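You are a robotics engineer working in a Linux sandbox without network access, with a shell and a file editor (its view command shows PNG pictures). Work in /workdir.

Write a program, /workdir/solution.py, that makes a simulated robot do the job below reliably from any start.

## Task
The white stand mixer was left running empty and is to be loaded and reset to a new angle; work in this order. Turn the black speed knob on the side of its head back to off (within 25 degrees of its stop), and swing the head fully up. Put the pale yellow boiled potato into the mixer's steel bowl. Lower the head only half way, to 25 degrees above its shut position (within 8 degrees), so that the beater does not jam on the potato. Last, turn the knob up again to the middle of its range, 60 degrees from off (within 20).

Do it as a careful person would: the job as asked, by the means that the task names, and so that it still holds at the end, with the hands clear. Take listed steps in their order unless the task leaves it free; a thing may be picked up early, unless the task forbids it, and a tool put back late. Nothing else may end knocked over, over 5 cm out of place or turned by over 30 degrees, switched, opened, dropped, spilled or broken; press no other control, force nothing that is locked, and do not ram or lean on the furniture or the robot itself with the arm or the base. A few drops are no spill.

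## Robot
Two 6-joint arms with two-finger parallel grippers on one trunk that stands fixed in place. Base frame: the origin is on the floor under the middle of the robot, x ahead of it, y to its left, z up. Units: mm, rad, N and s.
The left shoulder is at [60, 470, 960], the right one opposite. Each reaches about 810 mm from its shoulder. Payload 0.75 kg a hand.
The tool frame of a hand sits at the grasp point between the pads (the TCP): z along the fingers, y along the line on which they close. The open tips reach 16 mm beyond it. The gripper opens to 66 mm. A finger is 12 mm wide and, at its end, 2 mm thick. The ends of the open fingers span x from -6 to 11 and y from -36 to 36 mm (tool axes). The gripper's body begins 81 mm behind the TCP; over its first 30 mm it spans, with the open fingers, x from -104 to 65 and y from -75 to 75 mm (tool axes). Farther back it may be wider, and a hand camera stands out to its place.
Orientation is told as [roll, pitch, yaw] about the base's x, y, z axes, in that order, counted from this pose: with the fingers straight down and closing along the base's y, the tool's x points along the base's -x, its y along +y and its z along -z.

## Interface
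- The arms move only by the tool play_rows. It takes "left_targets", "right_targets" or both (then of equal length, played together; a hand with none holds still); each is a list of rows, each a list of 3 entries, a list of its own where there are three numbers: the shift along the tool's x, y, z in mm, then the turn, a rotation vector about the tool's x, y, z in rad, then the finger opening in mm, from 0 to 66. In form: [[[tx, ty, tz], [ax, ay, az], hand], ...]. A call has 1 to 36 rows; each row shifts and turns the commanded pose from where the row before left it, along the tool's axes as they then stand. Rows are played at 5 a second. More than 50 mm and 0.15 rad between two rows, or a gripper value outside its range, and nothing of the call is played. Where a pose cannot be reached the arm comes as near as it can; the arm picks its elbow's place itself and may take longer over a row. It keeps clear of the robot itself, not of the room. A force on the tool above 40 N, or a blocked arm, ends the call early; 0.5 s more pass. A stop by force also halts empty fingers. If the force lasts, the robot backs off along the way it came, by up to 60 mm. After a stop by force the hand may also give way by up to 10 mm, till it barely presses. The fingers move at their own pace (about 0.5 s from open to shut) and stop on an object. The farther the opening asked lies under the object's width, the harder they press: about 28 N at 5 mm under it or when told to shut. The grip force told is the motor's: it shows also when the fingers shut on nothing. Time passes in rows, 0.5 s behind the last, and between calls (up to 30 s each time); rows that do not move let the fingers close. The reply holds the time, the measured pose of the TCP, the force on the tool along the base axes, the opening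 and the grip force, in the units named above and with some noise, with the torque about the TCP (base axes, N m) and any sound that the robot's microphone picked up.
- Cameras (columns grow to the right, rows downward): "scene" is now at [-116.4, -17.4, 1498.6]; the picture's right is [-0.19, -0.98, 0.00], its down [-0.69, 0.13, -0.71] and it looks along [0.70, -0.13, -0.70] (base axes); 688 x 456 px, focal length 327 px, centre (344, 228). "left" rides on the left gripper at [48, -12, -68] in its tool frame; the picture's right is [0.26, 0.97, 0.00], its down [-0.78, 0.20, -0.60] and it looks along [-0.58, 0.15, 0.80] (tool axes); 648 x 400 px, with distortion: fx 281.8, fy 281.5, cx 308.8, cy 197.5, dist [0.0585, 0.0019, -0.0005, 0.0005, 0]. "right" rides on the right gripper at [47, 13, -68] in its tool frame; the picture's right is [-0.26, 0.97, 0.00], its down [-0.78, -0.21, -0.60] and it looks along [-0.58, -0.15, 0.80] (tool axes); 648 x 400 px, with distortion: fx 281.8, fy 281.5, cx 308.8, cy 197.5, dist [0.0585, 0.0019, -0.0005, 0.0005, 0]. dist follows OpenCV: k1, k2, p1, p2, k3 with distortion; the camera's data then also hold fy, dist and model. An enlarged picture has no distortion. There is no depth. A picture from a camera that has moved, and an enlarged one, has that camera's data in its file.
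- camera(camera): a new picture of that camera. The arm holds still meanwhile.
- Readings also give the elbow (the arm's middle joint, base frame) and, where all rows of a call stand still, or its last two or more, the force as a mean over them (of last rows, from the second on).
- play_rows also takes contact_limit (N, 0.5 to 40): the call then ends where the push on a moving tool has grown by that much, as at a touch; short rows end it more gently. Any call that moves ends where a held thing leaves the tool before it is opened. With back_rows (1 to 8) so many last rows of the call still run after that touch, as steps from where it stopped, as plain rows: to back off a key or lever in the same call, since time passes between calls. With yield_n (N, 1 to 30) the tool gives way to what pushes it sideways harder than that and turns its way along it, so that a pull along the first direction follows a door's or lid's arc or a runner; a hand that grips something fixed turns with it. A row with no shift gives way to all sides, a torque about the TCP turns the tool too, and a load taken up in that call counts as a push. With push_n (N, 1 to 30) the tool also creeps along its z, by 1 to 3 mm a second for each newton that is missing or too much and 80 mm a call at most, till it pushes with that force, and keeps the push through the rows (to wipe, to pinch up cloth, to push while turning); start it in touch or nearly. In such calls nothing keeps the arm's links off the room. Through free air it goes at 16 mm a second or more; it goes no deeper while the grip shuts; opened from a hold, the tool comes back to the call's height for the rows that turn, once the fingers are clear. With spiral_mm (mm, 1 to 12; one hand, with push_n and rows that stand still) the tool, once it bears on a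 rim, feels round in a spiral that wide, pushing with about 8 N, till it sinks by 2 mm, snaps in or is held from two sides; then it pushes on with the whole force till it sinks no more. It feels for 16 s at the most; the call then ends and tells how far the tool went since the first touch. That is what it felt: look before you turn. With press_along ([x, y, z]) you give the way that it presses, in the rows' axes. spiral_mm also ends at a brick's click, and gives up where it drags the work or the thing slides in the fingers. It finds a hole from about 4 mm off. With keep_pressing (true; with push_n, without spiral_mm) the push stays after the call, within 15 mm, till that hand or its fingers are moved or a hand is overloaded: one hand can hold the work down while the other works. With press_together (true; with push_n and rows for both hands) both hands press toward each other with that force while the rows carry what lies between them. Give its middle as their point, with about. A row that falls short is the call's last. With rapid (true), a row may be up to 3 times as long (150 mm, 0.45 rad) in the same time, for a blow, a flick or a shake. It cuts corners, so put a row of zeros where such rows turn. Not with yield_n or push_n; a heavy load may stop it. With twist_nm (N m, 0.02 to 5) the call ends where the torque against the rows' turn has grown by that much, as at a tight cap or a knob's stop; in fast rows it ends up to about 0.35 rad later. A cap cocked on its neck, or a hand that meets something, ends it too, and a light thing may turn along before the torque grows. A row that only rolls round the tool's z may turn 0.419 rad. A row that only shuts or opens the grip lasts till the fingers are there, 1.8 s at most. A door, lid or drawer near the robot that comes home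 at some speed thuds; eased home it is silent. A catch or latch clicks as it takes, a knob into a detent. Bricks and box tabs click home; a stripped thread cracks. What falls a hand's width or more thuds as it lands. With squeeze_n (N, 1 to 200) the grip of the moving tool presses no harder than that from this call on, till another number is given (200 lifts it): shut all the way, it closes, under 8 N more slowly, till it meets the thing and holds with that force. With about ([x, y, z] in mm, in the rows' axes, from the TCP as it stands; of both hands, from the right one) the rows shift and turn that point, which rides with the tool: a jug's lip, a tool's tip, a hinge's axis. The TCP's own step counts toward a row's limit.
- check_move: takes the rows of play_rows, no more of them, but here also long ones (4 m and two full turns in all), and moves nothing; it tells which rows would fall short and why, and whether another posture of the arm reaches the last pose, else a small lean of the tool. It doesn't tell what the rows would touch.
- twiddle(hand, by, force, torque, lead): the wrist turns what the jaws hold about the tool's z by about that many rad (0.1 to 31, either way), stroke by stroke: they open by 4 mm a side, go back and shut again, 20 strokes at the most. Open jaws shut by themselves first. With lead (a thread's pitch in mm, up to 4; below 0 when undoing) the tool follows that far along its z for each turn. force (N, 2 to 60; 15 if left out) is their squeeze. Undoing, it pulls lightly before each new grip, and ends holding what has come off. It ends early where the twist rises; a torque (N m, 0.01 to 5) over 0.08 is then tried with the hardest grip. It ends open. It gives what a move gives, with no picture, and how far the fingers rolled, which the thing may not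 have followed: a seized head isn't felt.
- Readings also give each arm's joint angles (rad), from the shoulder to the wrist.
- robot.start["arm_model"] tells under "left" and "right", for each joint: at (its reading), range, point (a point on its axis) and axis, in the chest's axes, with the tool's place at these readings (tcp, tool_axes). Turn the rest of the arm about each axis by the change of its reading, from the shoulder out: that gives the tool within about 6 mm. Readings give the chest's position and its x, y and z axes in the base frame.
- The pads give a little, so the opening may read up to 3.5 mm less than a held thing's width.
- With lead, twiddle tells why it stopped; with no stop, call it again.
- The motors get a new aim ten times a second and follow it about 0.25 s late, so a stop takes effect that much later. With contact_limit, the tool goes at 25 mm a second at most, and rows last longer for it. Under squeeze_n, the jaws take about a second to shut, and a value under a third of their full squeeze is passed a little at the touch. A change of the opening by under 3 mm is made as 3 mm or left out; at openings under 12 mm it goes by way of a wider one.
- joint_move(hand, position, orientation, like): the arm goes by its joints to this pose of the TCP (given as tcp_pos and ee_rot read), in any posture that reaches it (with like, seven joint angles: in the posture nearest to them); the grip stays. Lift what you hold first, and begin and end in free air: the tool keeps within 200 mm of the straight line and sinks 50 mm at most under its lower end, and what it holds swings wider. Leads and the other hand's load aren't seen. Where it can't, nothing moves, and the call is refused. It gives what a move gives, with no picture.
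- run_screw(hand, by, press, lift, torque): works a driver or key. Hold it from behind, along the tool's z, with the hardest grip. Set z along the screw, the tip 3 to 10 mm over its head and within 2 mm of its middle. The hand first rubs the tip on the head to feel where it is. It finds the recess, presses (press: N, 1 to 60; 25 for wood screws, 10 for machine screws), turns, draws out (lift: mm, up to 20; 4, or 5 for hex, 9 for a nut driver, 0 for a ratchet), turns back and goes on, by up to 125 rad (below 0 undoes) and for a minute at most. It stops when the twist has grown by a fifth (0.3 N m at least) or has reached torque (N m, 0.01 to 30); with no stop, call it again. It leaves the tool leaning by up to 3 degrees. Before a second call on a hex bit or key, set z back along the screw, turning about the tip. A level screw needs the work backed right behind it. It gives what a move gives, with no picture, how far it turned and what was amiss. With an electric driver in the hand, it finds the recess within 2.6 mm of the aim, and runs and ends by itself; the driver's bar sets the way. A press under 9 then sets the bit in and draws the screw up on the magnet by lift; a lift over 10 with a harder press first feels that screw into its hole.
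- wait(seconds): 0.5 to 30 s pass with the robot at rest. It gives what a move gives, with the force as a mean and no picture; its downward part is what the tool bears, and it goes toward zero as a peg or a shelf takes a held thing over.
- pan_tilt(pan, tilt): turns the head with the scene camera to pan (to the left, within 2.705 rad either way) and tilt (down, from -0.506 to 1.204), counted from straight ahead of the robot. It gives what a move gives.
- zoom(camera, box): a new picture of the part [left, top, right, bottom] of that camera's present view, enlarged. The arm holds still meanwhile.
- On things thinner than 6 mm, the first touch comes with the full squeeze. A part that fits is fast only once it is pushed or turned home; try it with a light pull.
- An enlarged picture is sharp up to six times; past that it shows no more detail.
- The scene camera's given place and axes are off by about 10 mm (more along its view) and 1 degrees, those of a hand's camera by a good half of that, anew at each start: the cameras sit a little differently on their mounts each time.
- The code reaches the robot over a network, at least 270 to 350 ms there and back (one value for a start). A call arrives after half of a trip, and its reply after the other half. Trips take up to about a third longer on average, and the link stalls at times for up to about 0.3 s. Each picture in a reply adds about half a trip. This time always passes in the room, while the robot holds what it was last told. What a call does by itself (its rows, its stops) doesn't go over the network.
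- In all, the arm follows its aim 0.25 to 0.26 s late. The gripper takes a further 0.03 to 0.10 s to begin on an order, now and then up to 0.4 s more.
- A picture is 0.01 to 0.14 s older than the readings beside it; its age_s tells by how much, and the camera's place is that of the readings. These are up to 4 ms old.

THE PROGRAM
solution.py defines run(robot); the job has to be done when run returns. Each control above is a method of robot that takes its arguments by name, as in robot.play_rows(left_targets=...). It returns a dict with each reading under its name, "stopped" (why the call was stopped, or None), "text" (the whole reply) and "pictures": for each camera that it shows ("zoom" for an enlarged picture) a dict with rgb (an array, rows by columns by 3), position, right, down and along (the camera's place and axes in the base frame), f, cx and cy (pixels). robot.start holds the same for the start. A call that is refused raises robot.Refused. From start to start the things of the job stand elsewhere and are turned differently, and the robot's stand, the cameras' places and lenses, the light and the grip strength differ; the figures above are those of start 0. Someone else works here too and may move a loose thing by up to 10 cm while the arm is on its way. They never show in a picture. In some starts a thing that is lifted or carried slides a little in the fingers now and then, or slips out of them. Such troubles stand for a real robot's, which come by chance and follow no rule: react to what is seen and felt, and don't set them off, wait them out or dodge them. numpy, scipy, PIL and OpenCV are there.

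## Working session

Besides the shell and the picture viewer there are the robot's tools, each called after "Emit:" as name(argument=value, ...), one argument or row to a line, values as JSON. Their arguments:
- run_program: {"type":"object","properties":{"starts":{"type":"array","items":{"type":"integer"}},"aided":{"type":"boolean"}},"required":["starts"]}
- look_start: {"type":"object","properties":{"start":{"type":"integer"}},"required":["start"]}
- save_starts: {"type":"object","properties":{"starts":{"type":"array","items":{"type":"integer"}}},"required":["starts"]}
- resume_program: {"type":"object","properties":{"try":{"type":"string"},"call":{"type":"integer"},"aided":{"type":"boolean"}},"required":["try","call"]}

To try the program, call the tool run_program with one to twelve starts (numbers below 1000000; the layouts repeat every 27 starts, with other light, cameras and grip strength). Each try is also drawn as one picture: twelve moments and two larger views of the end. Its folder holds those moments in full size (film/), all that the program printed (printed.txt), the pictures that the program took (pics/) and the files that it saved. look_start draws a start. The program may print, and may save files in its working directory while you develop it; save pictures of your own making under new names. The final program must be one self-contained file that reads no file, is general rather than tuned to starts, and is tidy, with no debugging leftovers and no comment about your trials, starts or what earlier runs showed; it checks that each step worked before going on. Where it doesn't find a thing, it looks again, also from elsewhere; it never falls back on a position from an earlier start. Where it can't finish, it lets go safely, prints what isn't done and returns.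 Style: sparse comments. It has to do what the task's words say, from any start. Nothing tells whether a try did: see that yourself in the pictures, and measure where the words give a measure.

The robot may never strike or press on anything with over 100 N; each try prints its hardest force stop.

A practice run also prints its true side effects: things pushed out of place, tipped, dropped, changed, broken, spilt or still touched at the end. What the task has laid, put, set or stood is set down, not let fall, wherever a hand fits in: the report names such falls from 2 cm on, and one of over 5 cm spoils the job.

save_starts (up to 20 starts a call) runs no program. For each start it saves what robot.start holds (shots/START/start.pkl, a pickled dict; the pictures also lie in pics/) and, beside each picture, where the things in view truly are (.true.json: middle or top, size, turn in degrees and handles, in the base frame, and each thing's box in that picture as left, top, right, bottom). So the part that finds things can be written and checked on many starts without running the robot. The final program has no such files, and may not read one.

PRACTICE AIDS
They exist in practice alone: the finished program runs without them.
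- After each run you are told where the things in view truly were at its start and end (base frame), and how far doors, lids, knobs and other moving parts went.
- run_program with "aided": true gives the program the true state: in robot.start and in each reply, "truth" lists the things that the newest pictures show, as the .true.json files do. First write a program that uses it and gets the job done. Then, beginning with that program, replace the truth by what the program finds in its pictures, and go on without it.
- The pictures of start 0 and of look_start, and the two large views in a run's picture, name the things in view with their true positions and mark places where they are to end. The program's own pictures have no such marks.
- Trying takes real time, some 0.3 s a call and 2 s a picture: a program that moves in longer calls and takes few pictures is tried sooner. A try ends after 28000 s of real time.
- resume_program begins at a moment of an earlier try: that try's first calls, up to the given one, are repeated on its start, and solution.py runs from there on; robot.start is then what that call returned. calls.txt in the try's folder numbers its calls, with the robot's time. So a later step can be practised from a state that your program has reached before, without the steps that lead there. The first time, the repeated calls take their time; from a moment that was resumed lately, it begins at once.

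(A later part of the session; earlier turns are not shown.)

```bash
cd /workdir && ls -la . src dev runs && wc -l src/*.py && cat src/a_geom.py src/b_model.py
```

```text
.:
total 68
drwxr-xr-x  9 agent agent  4096 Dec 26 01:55 .
drwxr-xr-x 22 root  root   4096 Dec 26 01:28 ..
drwxr-xr-x  2 agent agent  4096 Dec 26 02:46 dev
drwxr-xr-x  2 agent agent  4096 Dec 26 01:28 pics
drwxr-xr-x 15 agent agent  4096 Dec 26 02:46 runs
drwxr-xr-x 42 agent agent  4096 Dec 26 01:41 shots
-rw-r--r--  1 agent agent 29717 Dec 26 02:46 solution.py
drwxr-xr-x  2 agent agent  4096 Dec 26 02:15 src
drwxr-xr-x  3 agent agent  4096 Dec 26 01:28 start0
drwxr-xr-x  2 agent agent  4096 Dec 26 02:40 tmp

dev:
total 196
drwxr-xr-x 2 agent agent 4096 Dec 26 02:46 .
drwxr-xr-x 9 agent agent 4096 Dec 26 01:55 ..
-rw-r--r-- 1 agent agent 3325 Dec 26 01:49 ba0.py
-rw-r--r-- 1 agent agent 2211 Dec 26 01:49 ba1.py
-rw-r--r-- 1 agent agent 2442 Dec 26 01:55 ba2.py
-rw-r--r-- 1 agent agent 3982 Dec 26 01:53 ba3.py
-rw-r--r-- 1 agent agent 2797 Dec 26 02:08 ba4.py
-rw-r--r-- 1 agent agent 3388 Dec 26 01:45 base.py
-rw-r--r-- 1 agent agent 2262 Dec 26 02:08 col.py
-rw-r--r-- 1 agent agent 4916 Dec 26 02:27 col2.py
-rw-r--r-- 1 agent agent 1638 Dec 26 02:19 dbg.py
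-rw-r--r-- 1 agent agent 1681 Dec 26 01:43 e1.py
-rw-r--r-- 1 agent agent 2078 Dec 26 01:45 e2.py
-rw-r--r-- 1 agent agent 2733 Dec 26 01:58 e3.py
-rw-r--r-- 1 agent agent  832 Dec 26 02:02 e4.py
-rw-r--r-- 1 agent agent 1212 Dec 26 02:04 e5.py
-rw-r--r-- 1 agent agent 2521 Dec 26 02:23 e6.py
-rw-r--r-- 1 agent agent 1673 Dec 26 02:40 e7.py
-rw-r--r-- 1 agent agent 2164 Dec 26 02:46 e8.py
-rw-r--r-- 1 agent agent 5008 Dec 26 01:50 edge.py
-rw-r--r-- 1 agent agent  843 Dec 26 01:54 ik1.py
-rw-r--r-- 1 agent agent 1076 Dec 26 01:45 kin.py
-rw-r--r-- 1 agent agent  151 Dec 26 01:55 load.py
-rw-r--r-- 1 agent agent  532 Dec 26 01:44 mont.py
-rw-r--r-- 1 agent agent 4849 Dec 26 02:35 neb.py
-rw-r--r-- 1 agent agent 1227 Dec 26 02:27 neb1.py
-rw-r--r-- 1 agent agent  247 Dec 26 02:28 neb2.py
-rw-r--r-- 1 agent agent  782 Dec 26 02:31 neb3.py
-rw-r--r-- 1 agent agent  572 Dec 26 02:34 neb4.py
-rw-r--r-- 1 agent agent  743 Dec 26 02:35 neb5.py
-rw-r--r-- 1 agent agent  646 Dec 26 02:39 neb6.py
-rw-r--r-- 1 agent agent  642 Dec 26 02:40 neb7.py
-rw-r--r-- 1 agent agent 1274 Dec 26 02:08 opt1.py
-rw-r--r-- 1 agent agent  945 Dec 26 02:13 opt2.py
-rw-r--r-- 1 agent agent 1227 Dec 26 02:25 opt3.py
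-rw-r--r-- 1 agent agent 1135 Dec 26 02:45 p1.py
-rw-r--r-- 1 agent agent 1817 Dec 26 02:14 plan1.py
-rw-r--r-- 1 agent agent  331 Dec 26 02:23 q1.py
-rw-r--r-- 1 agent agent  230 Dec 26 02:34 q2.py
-rw-r--r-- 1 agent agent  594 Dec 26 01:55 t1.py
-rw-r--r-- 1 agent agent  837 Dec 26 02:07 t2.py
-rw-r--r-- 1 agent agent  645 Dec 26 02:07 t3.py
-rw-r--r-- 1 agent agent  667 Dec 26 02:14 t4.py
-rw-r--r-- 1 agent agent  600 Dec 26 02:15 t5.py
-rw-r--r-- 1 agent agent  794 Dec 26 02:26 t6.py
-rw-r--r-- 1 agent agent  884 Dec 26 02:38 t7.py

runs:
total 60
drwxr-xr-x 15 agent agent 4096 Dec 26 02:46 .
drwxr-xr-x  9 agent agent 4096 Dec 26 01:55 ..
drwxr-xr-x  4 agent agent 4096 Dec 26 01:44 003_start0
drwxr-xr-x  4 agent agent 4096 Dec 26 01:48 004_start0
drwxr-xr-x  4 agent agent 4096 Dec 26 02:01 005_start2
drwxr-xr-x  4 agent agent 4096 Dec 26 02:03 006_start0
drwxr-xr-x  4 agent agent 4096 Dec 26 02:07 007_start2
drwxr-xr-x  4 agent agent 4096 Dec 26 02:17 008_start2
drwxr-xr-x  4 agent agent 4096 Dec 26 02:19 009_start2
drwxr-xr-x  4 agent agent 4096 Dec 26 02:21 010_start2
drwxr-xr-x  4 agent agent 4096 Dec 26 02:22 011_start2
drwxr-xr-x  4 agent agent 4096 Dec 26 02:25 012_start2
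drwxr-xr-x  4 agent agent 4096 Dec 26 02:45 013_start0
drwxr-xr-x  4 agent agent 4096 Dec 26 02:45 013_start2
drwxr-xr-x  4 agent agent 4096 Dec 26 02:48 014_start2

src:
total 40
drwxr-xr-x 2 agent agent 4096 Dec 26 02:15 .
drwxr-xr-x 9 agent agent 4096 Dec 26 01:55 ..
-rw-r--r-- 1 agent agent 4549 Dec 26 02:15 a_geom.py
-rw-r--r-- 1 agent agent 3154 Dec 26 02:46 b_model.py
-rw-r--r-- 1 agent agent 8094 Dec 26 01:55 c_view.py
-rw-r--r-- 1 agent agent 2189 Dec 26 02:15 c_wpotato.py
-rw-r--r-- 1 agent agent 7929 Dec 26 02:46 d_arm.py
  137 src/a_geom.py
   75 src/b_model.py
  162 src/c_view.py
   46 src/c_wpotato.py
  165 src/d_arm.py
  585 total
"""Switch the stand mixer off, raise its head, load the potato, half lower the head, switch it on.

Things are located by fitting their outlines to pictures. The head camera finds them; before
each touch the hand's own camera, calibrated on its fingertips, measures them again.
Units are mm and rad; poses are 4 x 4 matrices.
"""
import warnings

import cv2
import numpy as np
from scipy.optimize import least_squares
from scipy.spatial import ConvexHull
from scipy.spatial.transform import Rotation

DEG = np.pi / 180
X, Y, Z = np.eye(3)
FINGERS_DOWN = np.diag([-1.0, 1.0, -1.0])
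OPEN = 66.0


class Trouble(Exception):
    """A step could not be done."""


# ---------------------------------------------------------------- geometry

def unit(v):
    v = np.asarray(v, float)
    return v / np.linalg.norm(v, axis=-1, keepdims=True)


def pose(position=(0, 0, 0), axes=np.eye(3)):
    T = np.eye(4)
    T[:3, :3], T[:3, 3] = axes, position
    return T


def shift(x=0, y=0, z=0):
    return pose((x, y, z))


def turn(vector):
    return pose(axes=cv2.Rodrigues(np.asarray(vector, float))[0])


def turn_of(T):
    return Rotation.from_matrix(T[:3, :3]).as_rotvec()


def aim(position, z, x):
    z = unit(z)
    x = unit(x - z * np.dot(x, z))
    return pose(position, np.column_stack([x, np.cross(z, x), z]))


def inverse(T):
    return pose(-T[:3, :3].T @ T[:3, 3], T[:3, :3].T)


def apply(T, points):
    return np.asarray(points, float) @ T[:3, :3].T + T[:3, 3]


def nudge(T, step, about):
    """T moved by step[:3] and turned by step[3:] about a point, all in the outer frame."""
    return pose(about + step[:3]) @ turn(step[3:]) @ pose(-about) @ T


def side_of(axis):
    return X if abs(axis[0]) < 0.8 * np.linalg.norm(axis) else Y


def ring(centre, axis, radius, count=24):
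    t = np.arange(count) * 2 * np.pi / count
    return apply(aim(centre, axis, side_of(axis)), radius * np.column_stack([np.cos(t), np.sin(t), 0 * t]))


def box(xs, ys, zs):
    return np.array([(x, y, z) for x in xs for y in ys for z in zs], float)


def slab(back, front, half_width, chamfer, z):
    corners = ((back, half_width - chamfer), (back + chamfer, half_width),
               (front - chamfer, half_width), (front, half_width - chamfer))
    return np.array([(x, s * y, z) for s in (1, -1) for x, y in corners], float)


class Solid:
    """A convex part. tone: -1 darker than its surroundings, 0 either, None has no outline to match."""

    def __init__(self, name, tone, *points):
        self.name, self.tone, self.points = name, tone, np.vstack(points)
        self.planes = ConvexHull(self.points).equations

    def moved(self, T):
        return Solid(self.name, self.tone, apply(T, self.points))

    def crosses(self, starts, ways):
        num = -(starts @ self.planes[:, :3].T + self.planes[:, 3])
        den = ways @ self.planes[:, :3].T
        t = num / np.where(np.abs(den) < 1e-9, 1e-9, den)
        return np.where(den < 0, t, 0).max(1).clip(0) < np.where(den >= 0, t, 1).min(1).clip(None, 1)

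    def distance(self, points):
        return (points @ self.planes[:, :3].T + self.planes[:, 3]).max(-1)


def outline(solids, eye, spacing):
    """Visible outline points from eye, as rows of place, tangent, outward normal and tone."""
    found = []
    for solid in solids:
        if solid.tone is None:
            continue
        v = solid.points
        way = v.mean(0) - eye
        seen = apply(inverse(aim(eye, way, side_of(way))), v)
        order = cv2.convexHull((1000 * seen[:, :2] / seen[:, 2:]).astype(np.float32), returnPoints=False).ravel()
        start, side = v[order], v[np.roll(order, -1)] - v[order]
        ends = np.r_[0, np.cumsum(np.linalg.norm(side, axis=1))]
        s = np.arange(spacing / 2, ends[-1], spacing)
        k = np.searchsorted(ends, s, "right") - 1
        tangent = unit(side[k])
        place = start[k] + (s - ends[k])[:, None] * tangent
        sight = eye - place
        normal = unit(np.cross(tangent, sight))
        normal *= np.sign(((place - v.mean(0)) * normal).sum(1))[:, None]
        keep = np.abs((tangent * unit(sight)).sum(1)) < 0.95
        beside = place + 0.3 * normal + 0.002 * sight
        for other in solids:
            if other is not solid and other.name != "rim":
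                keep &= ~other.crosses(beside, sight)
                if other.name == solid.name:
                    keep &= ~other.crosses(beside, -sight)
        found.append(np.column_stack([place, tangent, normal, np.full(len(s), solid.tone)])[keep])
    return np.vstack(found)


# ---------------------------------------------------------------- the things
# The mixer's frame has its origin on the hinge, x toward the nose, y toward the knob's side, z up.

KNOB = np.array([50.0, 0.0, 56.0])
KNOB_FACE = 88.0
HANDLE = np.array([302.0, 0.0, 56.0])
BOWL = np.array([206.0, 0.0, -41.0])
BOWL_RADIUS = 99.0
TABLE_Z = -232.0
HEAD_UP, HEAD_HALF = 50 * DEG, 25 * DEG
KNOB_MIDDLE = 60 * DEG
POTATO_RADII = np.array([25.0, 28.5, 21.5])


def lifted(angle):
    return turn(-angle * Y)


def knob_frame(angle):
    """In the head's frame; z is the pointer."""
    return pose(KNOB) @ turn(-angle * Y)


def tubes(name, tone, line, radius):
    line = np.asarray(line, float)
    return [Solid(name, tone, ring(a, b - a, radius, 12), ring(b, b - a, radius, 12)) for a, b in zip(line, line[1:])]


def head_solids():
    shell = Solid("shell", 0, slab(0, 271, 60, 11, -1), slab(-30, 273, 61, 11, 36),
                  slab(-33, 273, 61, 11, 81), slab(-29, 225, 57.5, 11, 116.5))
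    bend = [(292 + 10 * np.sin(t), 24 + 10 * np.cos(t), 56) for t in np.linspace(0, np.pi / 2, 4)]
    half = np.array([(275, 34, 56)] + bend)
    handle = tubes("handle", -1, np.vstack([half, half[::-1] * (1, -1, 1)]), 5.3)
    dial = Solid("dial", 0, ring(KNOB + 61.8 * Y, Y, 34.3, 48), ring(KNOB + 62.3 * Y, Y, 34.3, 48))
    knob = Solid("knob", -1, ring(KNOB + 62.3 * Y, Y, 15.3), ring(KNOB + 75.5 * Y, Y, 14.4))
    vents = [Solid(f"vent{i}", -1, box(6.3 + 14.1 * i + np.array([-3.4, 3.4]), (-40, 40), (116.6, 116.9)))
             for i in range(6)]
    hub = Solid("hub", -1, ring((206, 0, -1), Z, 44, 40), ring((206, 0, -25.4), Z, 44, 40))
    return [shell, dial, knob, hub] + handle + vents


def beater_solids(spin):
    """In the head's frame."""
    half = np.array([(0, 0, -62), (43, 0, -69), (50, 0, -78), (50, 0, -126), (45.5, 0, -138), (16, 0, -163), (0, 0, -167)])
    place = shift(206) @ turn(spin * Z)
    return (tubes("beater", 0, apply(place, np.vstack([half, half[-2::-1] * (-1, 1, 1)])), 4)
            + tubes("beater", 0, apply(place, half[[0, -1]]), 3.7))


HEAD = head_solids()
RIM = Solid("rim", 0, ring(BOWL + Z, Z, BOWL_RADIUS, 64), ring(BOWL, Z, BOWL_RADIUS, 64))
STAND = [Solid("bowl", 0, *(ring((206, 0, z), Z, r, 48) for r, z in
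                            ((99, -42), (99, -70), (98, -100), (91.5, -130), (80, -158), (62, -177)))),
         Solid("column", 0, slab(-6, 89, 63, 10, -192), slab(-22, 77, 52, 10, -8))]


def mixer_solids(head_angle):
    return [solid.moved(lifted(head_angle)) for solid in HEAD] + [RIM]


def finger_solids(gap):
    return [Solid("finger", None, box((-3, 11), (s * (gap / 2 - 2), s * (gap / 2 + 3)), (18,)),
                  box((-22, 24), (s * (gap / 2 - 2), s * (gap / 2 + 34)), (-48,))) for s in (1, -1)]


def fingertip_outline():
    corners = np.array([(-10.9, 35.5, -14), (-1.2, 33, 15.7), (9.3, 33, 15.7), (15.1, 46.4, -14)])
    rows = []
    for line in (corners, corners * (1, -1, 1)):
        for a, b, count in zip(line, line[1:], (24, 10, 24)):
            rows += [np.r_[a + t * (b - a), unit(b - a), Z, 0] for t in np.linspace(0.08, 0.92, count)]
    return np.array(rows)
```

```bash
cd /workdir && cat src/c_view.py src/c_wpotato.py
```

```text
# ---------------------------------------------------------------- pictures

def camera_pose(picture):
    return aim(picture["position"], picture["along"], np.array(picture["right"]))


class View:
    def __init__(self, picture, camera=None):
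        self.rgb = picture["rgb"]
        self.camera = camera_pose(picture) if camera is None else camera
        self.eye = self.camera[:3, 3]
        self.focal = np.array([picture["f"], picture.get("fy") or picture["f"]])
        self.centre = np.array([picture["cx"], picture["cy"]])
        self.dist = np.zeros(5) if picture.get("dist") is None else np.array(picture["dist"], float)
        self.size = np.array(self.rgb.shape[1::-1])
        self.image = cv2.GaussianBlur(np.sqrt(self.rgb.astype(np.float32) / 255), (0, 0), 0.9)

    def project(self, points):
        c = apply(inverse(self.camera), points)
        x, y = (c[..., i] / np.maximum(c[..., 2], 1) for i in (0, 1))
        k1, k2, p1, p2, k3 = self.dist
        r = np.minimum(x * x + y * y, 4)
        g = 1 + k1 * r + k2 * r ** 2 + k3 * r ** 3
        bent = [x * g + 2 * p1 * x * y + p2 * (r + 2 * x * x), y * g + p1 * (r + 2 * y * y) + 2 * p2 * x * y]
        return np.stack(bent, -1) * self.focal + self.centre

    def rays(self, pixels):
        flat = ((np.asarray(pixels, float) - self.centre) / self.focal).reshape(-1, 1, 2)
        flat = cv2.undistortPoints(flat, np.eye(3), self.dist).reshape(-1, 2)
        return unit(np.column_stack([flat, np.ones(len(flat))])) @ self.camera[:3, :3].T

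    def shows(self, pixels, margin=4):
        return ((pixels > margin) & (pixels < self.size - 1 - margin)).all(-1)

    def sample(self, pixels):
        p = pixels.astype(np.float32)
        return cv2.remap(self.image, p[..., 0], p[..., 1], cv2.INTER_LINEAR, borderMode=cv2.BORDER_REPLICATE)

    def trace(self, T, edges):
        """The outline points that fall in the picture, with their pixels and normals there."""
        place = edges[:, :3]
        pixel = self.project(apply(T, place))
        along = self.project(apply(T, place + 0.1 * edges[:, 3:6])) - pixel
        normal = unit(along[:, ::-1] * (1, -1) + 1e-9)
        outward = self.project(apply(T, place + 0.1 * edges[:, 6:9])) - pixel
        normal *= np.where((outward * normal).sum(1) < 0, -1, 1)[:, None]
        keep = self.shows(pixel)
        return edges[keep], pixel[keep], normal[keep]

    def nearest_edges(self, pixel, normal, tone, reach):
        """How far along each normal the best edge lies, and its contrast."""
        s = np.arange(-reach - 1.5, reach + 1.6, 0.5)
        line = pixel[:, None] + s[None, :, None] * normal[:, None]
        along = normal[:, None, ::-1] * (1, -1)
        colour = sum(self.sample(line + o * along) for o in (-1.5, 0, 1.5)) / 3
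        step = colour[:, :-2] - colour[:, 2:]
        contrast = np.where(tone[:, None] == 0, np.sqrt((step ** 2).mean(2)), tone[:, None] * step.mean(2))
        s = s[1:-1]
        a, b, c = contrast[:, :-2], contrast[:, 1:-1], contrast[:, 2:]
        merit = np.where((b >= a) & (b >= c) & (b > 0), np.sqrt(np.abs(b)), 0) * np.exp(-0.5 * (s[1:-1] / reach) ** 2)
        k, i = merit.argmax(1), np.arange(len(pixel))
        a, b, c = a[i, k], b[i, k], c[i, k]
        offset = s[k + 1] + 0.5 * np.clip(0.5 * (a - c) / np.minimum(a - 2 * b + c, -1e-6), -1, 1)
        return offset, b * (merit[i, k] > 0)

    def direction_maps(self, shrink):
        gx, gy = (cv2.Sobel(self.image, -1, *d) / 8 for d in ((1, 0), (0, 1)))
        power = (gx ** 2 + gy ** 2).mean(2) + 0.008 ** 2
        maps = np.dstack([(gx ** 2 - gy ** 2).mean(2) / power, 2 * (gx * gy).mean(2) / power,
                          gx.mean(2) / np.sqrt(power), gy.mean(2) / np.sqrt(power)])
        return cv2.GaussianBlur(maps, (0, 0), 0.7 * shrink)[::shrink, ::shrink]


def scan(view, guesses, window, shrink, keep):
    """Slide each guess (pose, outline) over the picture; the best poses come first."""
    w = int(window / shrink)
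    maps = np.pad(view.direction_maps(shrink), ((w, w + 1), (w, w + 1), (0, 0)))
    patches = np.lib.stride_tricks.sliding_window_view(maps, (2 * w + 1, 2 * w + 1), (0, 1))
    found = []
    for T, edges in guesses:
        edges, pixel, n = view.trace(T, edges)
        if len(edges) < 20:
            continue
        tone = edges[:, 9]
        weights = np.column_stack([n[:, 0] ** 2 - n[:, 1] ** 2, 2 * n[:, 0] * n[:, 1], -tone * n[:, 0], -tone * n[:, 1]])
        u, v = np.round(pixel / shrink).astype(int).T
        score = np.tensordot(weights.astype(np.float32), patches[v, u], 2) / (len(edges) + 30)
        dv, du = np.unravel_index(score.argmax(), score.shape)
        middle = apply(T, edges[:, :3].mean(0))
        way = view.rays(view.project(middle) + (np.array([du, dv]) - w) * shrink)[0]
        depth = (middle - view.eye) @ view.camera[:3, 2]
        found.append((score.max(), pose(view.eye + way * depth / (way @ view.camera[:3, 2]) - middle) @ T))
    return [T for _, T in sorted(found, key=lambda item: -item[0])[:keep]]


def refine(view, outline_at, T, expected, about, spread, reaches=(9, 7, 5, 4, 3, 2)):
    """Pull an outline onto the picture's edges. spread: how far (mm, rad) T may lie from expected.

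    Returns the pose and the share of the outline that has an edge under it."""
    stiffness = 1 / np.repeat(spread, 3) ** 2
    for count, reach in enumerate(reaches):
        if count % 3 == 0:
            model = outline_at(T)
        edges, pixel, normal = view.trace(T, model)
        if len(edges) < 20:
            return T, 0.0
        offset, contrast = view.nearest_edges(pixel, normal, edges[:, 9], reach)
        goal, trust = pixel + offset[:, None] * normal, np.minimum(contrast / 0.02, 1) ** 2

        def miss(P):
            return ((view.project(apply(P, edges[:, :3])) - goal) * normal).sum(1)

        J = np.column_stack([(miss(nudge(T, 1e-4 * e, about)) - miss(T)) / 1e-4 for e in np.eye(6)])
        for _ in range(4):
            r = miss(T)
            weight = 0.15 * trust / (1 + (r / (0.35 * reach)) ** 2)
            off = T @ inverse(expected)
            away = np.r_[apply(off, about) - about, turn_of(off)]
            step = np.linalg.solve(J.T @ (weight[:, None] * J) + np.diag(stiffness), J.T @ (weight * r) + stiffness * away)
            T = nudge(T, -step, about)
    return T, float(np.mean((np.abs(miss(T)) < 1.3) & (contrast > 0.008)))


def best_fit(view, outline_at, guesses, expected, about, spread):
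    fits = [refine(view, outline_at, T, T if expected is None else expected, about, spread) for T in guesses]
    return max(fits, key=lambda fit: fit[1], default=(expected, 0.0))


def outline_for(view, solids, spacing, hidden_by=()):
    def outline_at(T):
        back = inverse(T)
        return outline(solids + [solid.moved(back) for solid in hidden_by], apply(back, view.eye), spacing)
    return outline_at


def upright(T):
    return aim(T[:3, 3], Z, T[:3, 0])


def search_mixer(view):
    """The shut mixer anywhere within the arms' reach, with its knob toward the robot."""
    outline_at = outline_for(view, mixer_solids(0), 9)
    guesses = []
    for yaw in np.arange(85, 186, 10) * DEG:
        for x in (430, 650):
            for y in (-330, -110, 110, 330):
                at = shift(x, y, 1000) @ turn(yaw * Z) @ shift(-120)
                edges = outline_at(at)
                guesses += [(pose((k - 1) * (at[:3, 3] - view.eye)) @ at, edges) for k in (0.86, 0.93, 1, 1.07, 1.15)]
    guesses = scan(view, guesses, 0.17 * view.focal[0], 2, 6)
    fits = [refine(view, outline_at, T, T, T[:3, 3], (60, 0.06), (5, 4, 3, 3, 2, 2)) for T in guesses]
    return max(fits, key=lambda fit: fit[1], default=(None, 0.0))


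def fit_mount(view):
    """The true pose of a hand's camera in the tool frame, from a view given in that frame."""
    edges = fingertip_outline()
    guesses = [(pose(d * view.camera[:3, 2]), edges) for d in range(-16, 17, 2)]
    T, support = best_fit(view, lambda _: edges, scan(view, guesses, 56, 2, 4), np.eye(4), view.eye, (5, 0.008))
    return inverse(T) @ view.camera, support


def yellow_blobs(view):
    """The outlines (pixels) of pale yellow patches."""
    red, green, blue = np.moveaxis(np.log(view.image ** 2 + 0.015), 2, 0)
    warm, yellow = red - green, 2 * green - red - blue
    yellow = yellow - np.median(yellow[np.abs(red - blue) < 0.6])
    mask = (yellow > 0.15) & (warm > -0.12) & (warm < 0.3) & (green > np.log(0.13))
    mask = cv2.morphologyEx(mask.astype(np.uint8), cv2.MORPH_OPEN, np.ones((5, 5), np.uint8))
    contours = cv2.findContours(mask, cv2.RETR_EXTERNAL, cv2.CHAIN_APPROX_NONE)[0]
    return [c[:, 0].astype(float) for c in contours if len(c) > 24]


def fit_potato(view, rim, height, doubt):
    """The pose of a lying potato with this outline, and the share of the outline that fits."""
    rays = view.rays(rim)
    way = unit(rays.mean(0))
    spread = np.median(np.arccos(np.clip(rays @ way, -1, 1)))
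    pixel = 1 / view.focal[0] / spread

    def miss(x):
        squash = turn(x[3] * Z)[:3, :3] / POTATO_RADII
        off = np.linalg.norm(np.cross((x[:3] - view.eye) @ squash, unit(rays @ squash)), axis=1)
        return (off - 1) / (0.025 + 0.6 * pixel)

    def cost(x):
        return np.r_[np.arctan(miss(x)) * np.sqrt(8 / len(rim)), (x[2] - height) / doubt]

    start = view.eye + way * POTATO_RADII.mean() / np.sin(spread)
    x = min((least_squares(cost, np.r_[start, yaw], x_scale=(5, 5, 5, 1), max_nfev=40) for yaw in (0, 1, 2)),
            key=lambda fit: fit.cost).x
    return pose(x[:3]) @ turn(x[3] * Z), float(np.mean(np.abs(miss(x)) < 1.5))


def find_potato(view, height, doubt, near, within):
    """The potato's pose if it lies at about that height and within that far of a point, else None."""
    found = []
    for rim in yellow_blobs(view):
        way = unit(view.rays(rim).mean(0))
        rim = rim[view.shows(rim, 1)]
        if len(rim) < 24 or np.linalg.norm(np.cross(near - view.eye, way)) > within:
            continue
        T, share = fit_potato(view, rim, height, doubt)
        if share > 0.6 and abs(T[2, 3] - height) < 3 * doubt and np.linalg.norm(T[:3, 3] - near) < within:
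            found.append((share, T))
    return max(found, key=lambda item: item[0], default=(0, None))[1]
```

```bash
cd /workdir && cat src/d_arm.py dev/dbg.py
```

```text
# ---------------------------------------------------------------- arms

def between(A, B, stride, twist):
    """Poses from A (left out) to B in even steps."""
    D = inverse(A) @ B
    count = int(np.ceil(max(np.linalg.norm(D[:3, 3]) / stride, np.linalg.norm(turn_of(D)) / twist, 1)))
    return [A @ pose(D[:3, 3] * t) @ turn(turn_of(D) * t) for t in np.arange(1, count + 1) / count]


def gap_between(A, B):
    D = inverse(A) @ B
    return np.linalg.norm(D[:3, 3]), np.linalg.norm(turn_of(D))


def twist_between(A, B):
    return np.r_[B[:3, 3] - A[:3, 3], 200 * turn_of(B @ inverse(A))]


class Arm:
    """One arm. Its poses are those that its motors report, which lie a little off the true ones."""

    def __init__(self, robot, side):
        self.robot, self.side, self.reply = robot, side, robot.start
        self.opening = OPEN
        self.home, self.home_joints = self.tool, self.joints
        self.model = robot.start["arm_model"][side]
        self.chest = np.array(robot.start["chest position"])
        self.shoulder = self.chest + self.model["point"][1]
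        self.driven = np.ptp(self.model["range"], axis=1) > 0
        self.lead = np.zeros(7)
        picture = robot.start["pictures"][side]
        self.stated_mount = inverse(self.tool) @ camera_pose(picture)
        self.mount, self.mount_support = fit_mount(View(picture, self.stated_mount))

    def read(self, name):
        return self.reply[f"{self.side}_{name}"]

    @property
    def tool(self):
        return pose(self.read("tcp_pos"), Rotation.from_euler("xyz", self.read("ee_rot")).as_matrix() @ FINGERS_DOWN)

    @property
    def joints(self):
        return np.array(self.read("joint angles"))

    def forward(self, joints):
        """The tool's pose and its Jacobian."""
        T, axes, points = pose(self.chest), [], []
        for angle, at, point, axis in zip(joints, self.model["at"], self.model["point"], self.model["axis"]):
            axes.append(T[:3, :3] @ axis)
            points.append(apply(T, point))
            T = T @ nudge(np.eye(4), np.r_[0, 0, 0, np.multiply(axis, angle - at)], np.array(point))
        T = T @ aim(self.model["tcp"], self.model["tool_axes"][2], np.array(self.model["tool_axes"][0]))
        return T, np.vstack([np.cross(axes, T[:3, 3] - points).T, 200 * np.transpose(axes)])

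    def solve(self, target, joints):
        """Joint angles near the given ones for a pose, and the room (rad) that they leave; below 0 if out of reach."""
        low, high = np.transpose(self.model["range"])
        for _ in range(40):
            T, J = self.forward(joints)
            error = twist_between(T, target)
            if np.linalg.norm(error) < 0.5:
                room = np.minimum(joints - low, high - joints)[self.driven].min()
                return joints, min(room, abs(joints[5]), joints[3] - 0.32)
            step = J.T @ np.linalg.solve(J @ J.T + 30 * np.eye(6), error)
            joints = np.clip(joints + step * min(1, 0.4 / np.abs(step).max()), low, high)
        return joints, -1.0

    def room_along(self, poses, joints):
        least = np.inf
        for T in poses:
            joints, room = self.solve(T, joints)
            least = min(least, room)
            if least < 0:
                break
        return least

    def play(self, rows, **options):
        for i in range(0, len(rows), 36):
            self.reply = self.robot.play_rows(**{f"{self.side}_targets": rows[i:i + 36]}, **options)
            if self.reply["stopped"] or "out of reach" in self.reply["text"]:
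                return False
        return True

    def still(self, count):
        return [[[0, 0, 0], [0, 0, 0], self.opening]] * count

    def friction(self, joints):
        """How far each joint's command has to lead it, to move it down and to move it up."""
        wrist = apply(self.forward(joints)[0], -200 * Z)
        arm = np.hypot(*(wrist - self.shoulder)[:2])
        return (np.array([-0.002, -0.003 - 9e-5 * arm, 0, -0.015, 0, -0.004, 0]),
                np.array([0.002, -0.004, 0, 0.003, 0, 0.004, 0]))

    def joint_step(self, joints, start, end):
        J = self.forward(joints)[1] * self.driven
        return J.T @ np.linalg.solve(J @ J.T + 30 * np.eye(6), twist_between(start, end))

    def command(self, T, joints, lead):
        return nudge(T, self.forward(joints)[1] @ lead / [1, 1, 1, 200, 200, 200], T[:3, 3])

    def move(self, *targets, stride=25, twist=0.12, **options):
        """Go through poses in straight lines, leading each joint by its friction; False if cut short."""
        last, joints, lead, owed = self.tool, self.joints, self.lead, np.zeros(7)
        commands = [self.command(last, joints, lead)]
        for target in targets:
            for T in between(last, target, stride, twist):
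                step = self.joint_step(joints, last, T)
                owed += step
                moves = np.abs(owed) > 0.0015
                low, high = self.friction(joints)
                lead, before = np.where(moves, np.where(owed > 0, high, low), lead), lead
                if np.abs(lead - before).max() > 0.012:
                    commands.append(self.command(last, joints, lead))
                last, joints, owed = T, joints + step, owed * ~moves
                commands.append(self.command(last, joints, lead))
        commands[1:] = [T for A, B in zip(commands, commands[1:]) for T in between(A, B, 45, 0.14)]
        steps = [inverse(A) @ B for A, B in zip(commands, commands[1:])]
        done = self.play([[D[:3, 3].tolist(), turn_of(D).tolist(), self.opening] for D in steps] + self.still(1), **options)
        lead = lead + self.joint_step(self.joints, self.tool, last) if done else 0 * lead
        self.lead = np.clip(lead, *self.friction(self.joints))
        return done

    def reach(self, target, within=2.0, stride=12, tries=3):
        """Move, then make up for sag and friction."""
        for _ in range(tries):
            if not self.move(target, stride=stride):
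                return False
            distance, angle = gap_between(self.tool, target)
            if distance < within and angle < 2 * DEG:
                break
        return True

    def jump(self, target, like):
        with warnings.catch_warnings():
            warnings.simplefilter("ignore")
            angles = Rotation.from_matrix(target[:3, :3] @ FINGERS_DOWN).as_euler("xyz")
        self.reply = self.robot.joint_move(hand=self.side, position=target[:3, 3].tolist(),
                                           orientation=angles.tolist(), like=np.asarray(like, float).tolist())
        self.lead = np.clip(self.joint_step(self.joints, self.tool, target), *self.friction(self.joints))

    def grip(self, opening, rows=4, **options):
        self.opening = float(opening)
        self.play(self.still(rows), **options)
        return self.read("finger_gap")

    def look(self):
        """A view from the hand, and the tool's pose as it was taken."""
        picture = self.robot.camera(camera=self.side)["pictures"][self.side]
        tool = camera_pose(picture) @ inverse(self.stated_mount)
        return View(picture, tool @ self.mount), tool


def measure(view, tool, gap, solids, expected, about, doubt):
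    """Where the solids lie as seen from a hand, if within doubt (mm) of where expected; with the support."""
    fingers = [finger.moved(tool) for finger in finger_solids(gap)]
    outline_at = outline_for(view, solids, 3, fingers)
    edges, centre = outline_at(expected), apply(expected, about)
    sight = unit(centre - view.eye)
    guesses = [(nudge(expected, np.r_[d * sight, roll * sight], centre), edges)
               for d in np.linspace(-doubt, doubt, 9) for roll in np.linspace(-doubt, doubt, 5) * 0.17 * DEG]
    window = min(doubt * view.focal[0] / np.linalg.norm(centre - view.eye), 100)
    return best_fit(view, outline_at, scan(view, guesses, window, 3, 5), expected, centre, (doubt, 0.06))


np.set_printoptions(precision=2, suppress=True, linewidth=200)
def overlay(view, T, edges, gamma=0.8):
    im = (255 * (view.rgb / 255.) ** gamma).astype(np.uint8).copy()
    for u in view.trace(T, edges)[1]: cv2.circle(im, (int(round(u[0])), int(round(u[1]))), 1, (0, 255, 0), -1)
    return im
def tile(ims, cols, name, sc=1):
    ims = [cv2.resize(i, None, fx=sc, fy=sc, interpolation=cv2.INTER_AREA) for i in ims]
    h = max(i.shape[0] for i in ims); w = max(i.shape[1] for i in ims)
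    M = np.zeros((h * -(-len(ims) // cols), w * cols, 3), np.uint8)
    for k, i in enumerate(ims): M[k // cols * h:][:i.shape[0], k % cols * w:][:, :i.shape[1]] = i
    cv2.imwrite(name, M[..., ::-1])
def true_mixer(things):
    h = [t for t in things if t['name'] == 'stand mixer head'][0]
    return aim(h['pivot'], Z, np.cross(Z, h['axis']))
def diff(A, B):
    D = inverse(A) @ B
    return np.r_[D[:3, 3], turn_of(D) / DEG]
LOG = []
def st(tag, A):
    r = A.reply; h = A.side
    print(tag, 't', r['time'], 'F', r[h + '_ft_force'], 'T', r[h + '_wrist_torque'], 'gap', r[h + '_finger_gap'], r[h + '_finger_force'], 'q', np.round(A.joints, 2), 'stop', r['stopped'], [l for l in r['text'].split('\n') if 'sound' in l or 'hear' in l])
def see(A, solids, T, about, doubt, tag):
    v, tool = A.look()
    T2, sup = measure(v, tool, A.opening, solids, T, about, doubt)
    print(tag, 'support %.2f' % sup, 'moved', apply(inverse(T) @ T2, about) - about, diff(T, T2)[3:], 'tool in model', apply(inverse(T2), tool[:3, 3]))
    LOG.append(overlay(v, T2, outline_for(v, solids, 3, [f.moved(tool) for f in finger_solids(A.opening)])(T2)))
    return T2
```

```bash
cd /workdir && cat dev/e3.py dev/e6.py dev/e8.py
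```

```text
LOG = []
def st(tag, A):
    r = A.reply; h = A.side
    print(tag, 't', r['time'], 'F', r[h + '_ft_force'], 'T', r[h + '_wrist_torque'], 'gap', r[h + '_finger_gap'], r[h + '_finger_force'], 'q', np.round(A.joints, 2), 'stop', r['stopped'], [l for l in r['text'].split('\n') if 'sound' in l or 'hear' in l])
def see(A, solids, T, about, doubt, tag):
    v, tool = A.look()
    T2, sup = measure(v, tool, A.opening, solids, T, about, doubt)
    print(tag, 'support %.2f' % sup, 'moved', apply(inverse(T) @ T2, about) - about, diff(T, T2)[3:], 'tool in model', apply(inverse(T2), tool[:3, 3]))
    LOG.append(overlay(v, T2, outline_for(v, solids, 3, [f.moved(tool) for f in finger_solids(A.opening)])(T2)))
    return T2
def run(robot):
    R = Arm(robot, 'right')
    M = true_mixer(robot.start['truth'])
    print('mount', diff(R.stated_mount, R.mount))
    G = lambda k, out: knob_frame(k) @ aim((0, out, 0), -Y, -Z)
    k = 60 * DEG
    q, room = R.solve(M @ G(k, 180), np.array([0.3, 0.2, 0, 2, -.7, -.8, 1])); print(q, room)
    R.jump(M @ G(k, 180), q); st('standoff', R)
    S = mixer_solids(0)
    H = see(R, S, M, KNOB + 70 * Y, 40, 'knob far')
    R.reach(H @ G(k, 130)); st('near', R); print(diff(H @ G(k, 130), R.tool))
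    H = see(R, S, H, KNOB + 70 * Y, 15, 'knob near')
    for i in range(3):
        R.move(H @ G(k, 94), stride=8); st('in', R); print(diff(H @ G(k, 94), R.tool))
    see(R, S, H, KNOB + 70 * Y, 10, 'knob in')
    R.grip(0); st('grip', R); print(diff(H @ G(k, 94), R.tool))
    LOG.append(R.look()[0].rgb)
    for i in range(7):
        R.play([[[0, 0, 0], [0, 0, -5 * DEG], 0]] * 2); st('turn', R); print(diff(H @ G(k, 94), R.tool))
    R.grip(66); st('open', R)
    R.move(H @ G(0, 150))
    H = see(R, S, H, KNOB + 70 * Y, 15, 'knob after')
    y = 28 * DEG
    GH = lambda a, out: lifted(a) @ aim((300, 22, 56), (-np.sin(y), -np.cos(y), 0), X) @ shift(z=-out)
    R.move(H @ G(0, 190), H @ GH(0, 120)); st('handle far', R)
    H = see(R, S, H, HANDLE, 30, 'handle far')
    R.reach(H @ GH(0, 55))
    H = see(R, S, H, HANDLE, 15, 'handle near')
    R.reach(H @ GH(0, 0), stride=8); st('in', R)
    see(R, S, H, HANDLE, 10, 'handle in')
    R.grip(0); st('grip', R); print(diff(H @ GH(0, 0), R.tool))
    tile(LOG, 3, 'log.png')
    for a in range(5, 56, 5):
        rows = []
        D = inverse(GH(0, 0)) @ GH(1.25 * DEG, 0)
        ok = R.play([[D[:3, 3].tolist(), turn_of(D).tolist(), 0]] * 4); st('lift %d' % a, R); print(diff(H @ GH(a * DEG, 0), R.tool))
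        if not ok: break
    LOG.append(R.look()[0].rgb)
    R.grip(40); st('open', R)
    R.move(R.tool @ shift(z=-100))
    LOG.append(R.look()[0].rgb)
    robot.zoom(camera='scene', box=[200, 30, 460, 300])
    tile(LOG, 3, 'log.png')
import pickle
np.set_printoptions(precision=2, suppress=True, linewidth=200)
def run(robot):
    now = robot.start; robot.start = pickle.load(open('/workdir/shots/2/start.pkl', 'rb'))
    R = Arm(robot, 'right'); L = Arm(robot, 'left'); R.reply = L.reply = now
    M = aim((626, -216, 992), Z, np.array([-1., 1, 0]))
    R.grip(66); R.move(R.tool @ shift(z=-60)); R.jump(R.home, R.home_joints)
    P = find_potato(View(robot.start['pictures']['scene']), 781, 15, apply(M, (150, 0, -211)), 700); print(P[:3, 3])
    HOLD = np.array([4, 0, 6.])
    way = unit((P[:3, 3] - (60, 470, 0)) * (1, 1, 0)); t = 40 * DEG
    G = lambda P, out: aim(P[:3, 3], way * np.sin(t) - Z * np.cos(t), -Z) @ pose(-HOLD) @ shift(z=-out)
    q, room = L.solve(G(P, 150), L.joints); print(q, room)
    L.jump(G(P, 150), q)
    def seep(P, within):
        v, tool = L.look(); im = v.rgb.copy()
        for rim in yellow_blobs(v):
            im[rim[:, 1].astype(int), rim[:, 0].astype(int)] = (255, 0, 0)
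        Q = find_potato(v, P[2, 3], 30, P[:3, 3], within)
        LOG.append(im)
        if Q is None: print('none'); return P
        print('potato', Q[:3, 3], turn_of(Q) / DEG, 'in tool', apply(inverse(tool), Q[:3, 3])); return Q
    P = seep(P, 150)
    L.reach(G(P, 90)); P = seep(P, 50)
    L.reach(G(P, 45)); P = seep(P, 50)
    L.reach(G(P, 0), stride=8); st('in', L); seep(P, 50)
    L.grip(0, rows=8, squeeze_n=5); st('grip', L); seep(P, 50)
    L.move(shift(z=60) @ L.tool, stride=10); st('up', L); seep(pose(apply(L.tool, HOLD)), 50)
    L.move(shift(z=150) @ L.tool); st('up', L)
    B = lambda c, az, tilt: M @ pose(c) @ turn(az * DEG * Z) @ turn(tilt * DEG * Y) @ pose(axes=np.diag([1., -1, -1])) @ pose(-HOLD)
    L.move(B((260, -190, 20), -40, 55)); st('front', L)
    S = mixer_solids(HEAD_UP)
    M = see(L, S, M, BOWL, 40, 'front')
    L.reach(B((235, -130, 5), -40, 55)); st('front', L)
    M = see(L, S, M, BOWL, 15, 'front')
    L.reach(B((230, -55, 0), -40, 55), stride=10); st('over', L)
    M = see(L, S, M, BOWL, 15, 'over')
    L.reach(B((228, -52, -25), -40, 55), stride=10); st('over', L)
    see(L, S, M, BOWL, 15, 'over')
    assert gap_between(L.tool, B((228, -52, -25), -40, 55))[0] < 10
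    print([t for t in L.reply['truth'] if 'potato' in t['name']])
    L.grip(66); st('rel', L)
    L.move(B((230, -55, 0), -40, 55), B((235, -130, 5), -40, 55), B((260, -190, 20), -40, 55))
    LOG.append(robot.zoom(camera='scene', box=[215, 100, 425, 320])['pictures']['zoom']['rgb'])
    tile(LOG, 3, 'log.png', 0.8)
import pickle
np.set_printoptions(precision=2, suppress=True, linewidth=200)
def run(robot):
    now = robot.start; robot.start = pickle.load(open('/workdir/shots/2/start.pkl', 'rb'))
    R = Arm(robot, 'right'); R.reply = now; HOLD = np.array([3, 0, 6.])
    M = aim((626, -216, 992), Z, np.array([-1., 1, 0]))
    R.grip(50); R.move(R.tool @ shift(z=-60)); R.jump(R.home, R.home_joints)
    B = lambda x, y, z, az, tilt, roll: shift(x, y, z) @ turn(az * DEG * Z) @ turn(tilt * DEG * Y) @ turn(roll * DEG * Z) @ pose(axes=np.diag([1., -1, -1])) @ pose(-HOLD)
    K = [B(*k) for k in [[150, 180, 60, 110, 65, 20], [145, 90, 40, 110, 75, 25], [168, 11, 9, 109, 79, 31], [180, -30, 14, 113, 80, 32], [194, -40, -3, 113, 84, 34], [204, -44, -27, 117, 79, 48], [211, -45, -53, 121, 70, 56], [216, -50, -78, 122, 59, 60], [222, -51, -105, 120, 49, 63], [215, -46, -131, 120, 41, 52], [211, -36, -152, 119, 35, 36]]]
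    q, room = R.solve(M @ K[0], np.array([.3, 0, 0, 2, 1.4, 0.9, -2])); print(q, room, R.room_along([M @ k for k in K], q))
    R.jump(M @ K[0], q); views = []
    S = mixer_solids(HEAD_UP) + [s.moved(lifted(HEAD_UP)) for s in beater_solids(41 * DEG)]
    def look(M, doubt, tag):
        v, tool = R.look(); SS = S + (STAND if STAND[0].distance(apply(inverse(M), v.eye)) > 5 else [])
        M2, sup = measure(v, tool, R.opening, SS, M, BOWL, doubt)
        print(tag, 'support %.2f' % sup, 'tool moved in model', diff(inverse(M) @ tool, inverse(M2) @ tool))
        LOG.append(overlay(v, M2, outline_for(v, SS, 3, [f.moved(tool) for f in finger_solids(R.opening)])(M2))); views.append((v.__dict__, tool, M2))
        return M2
    M = look(M, 40, 'far')
    for i, k in enumerate(K[1:], 1):
        ok = R.move(M @ k, stride=8, twist=0.05); print(i, ok, diff(M @ k, R.tool), R.lead.round(3) * 100); st('', R)
        if i < 7: M = look(M, 12, i)
        else: look(M, 12, i)
    for i, k in list(enumerate(K))[::-1][1:]:
        ok = R.move(M @ k, stride=8, twist=0.05); print(i, ok, diff(M @ k, R.tool), R.lead.round(3) * 100)
        if i in (7, 5, 3): look(M, 12, i)
    pickle.dump(views, open('views.pkl', 'wb'))
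    tile(LOG, 3, 'log.png', 0.9)
```

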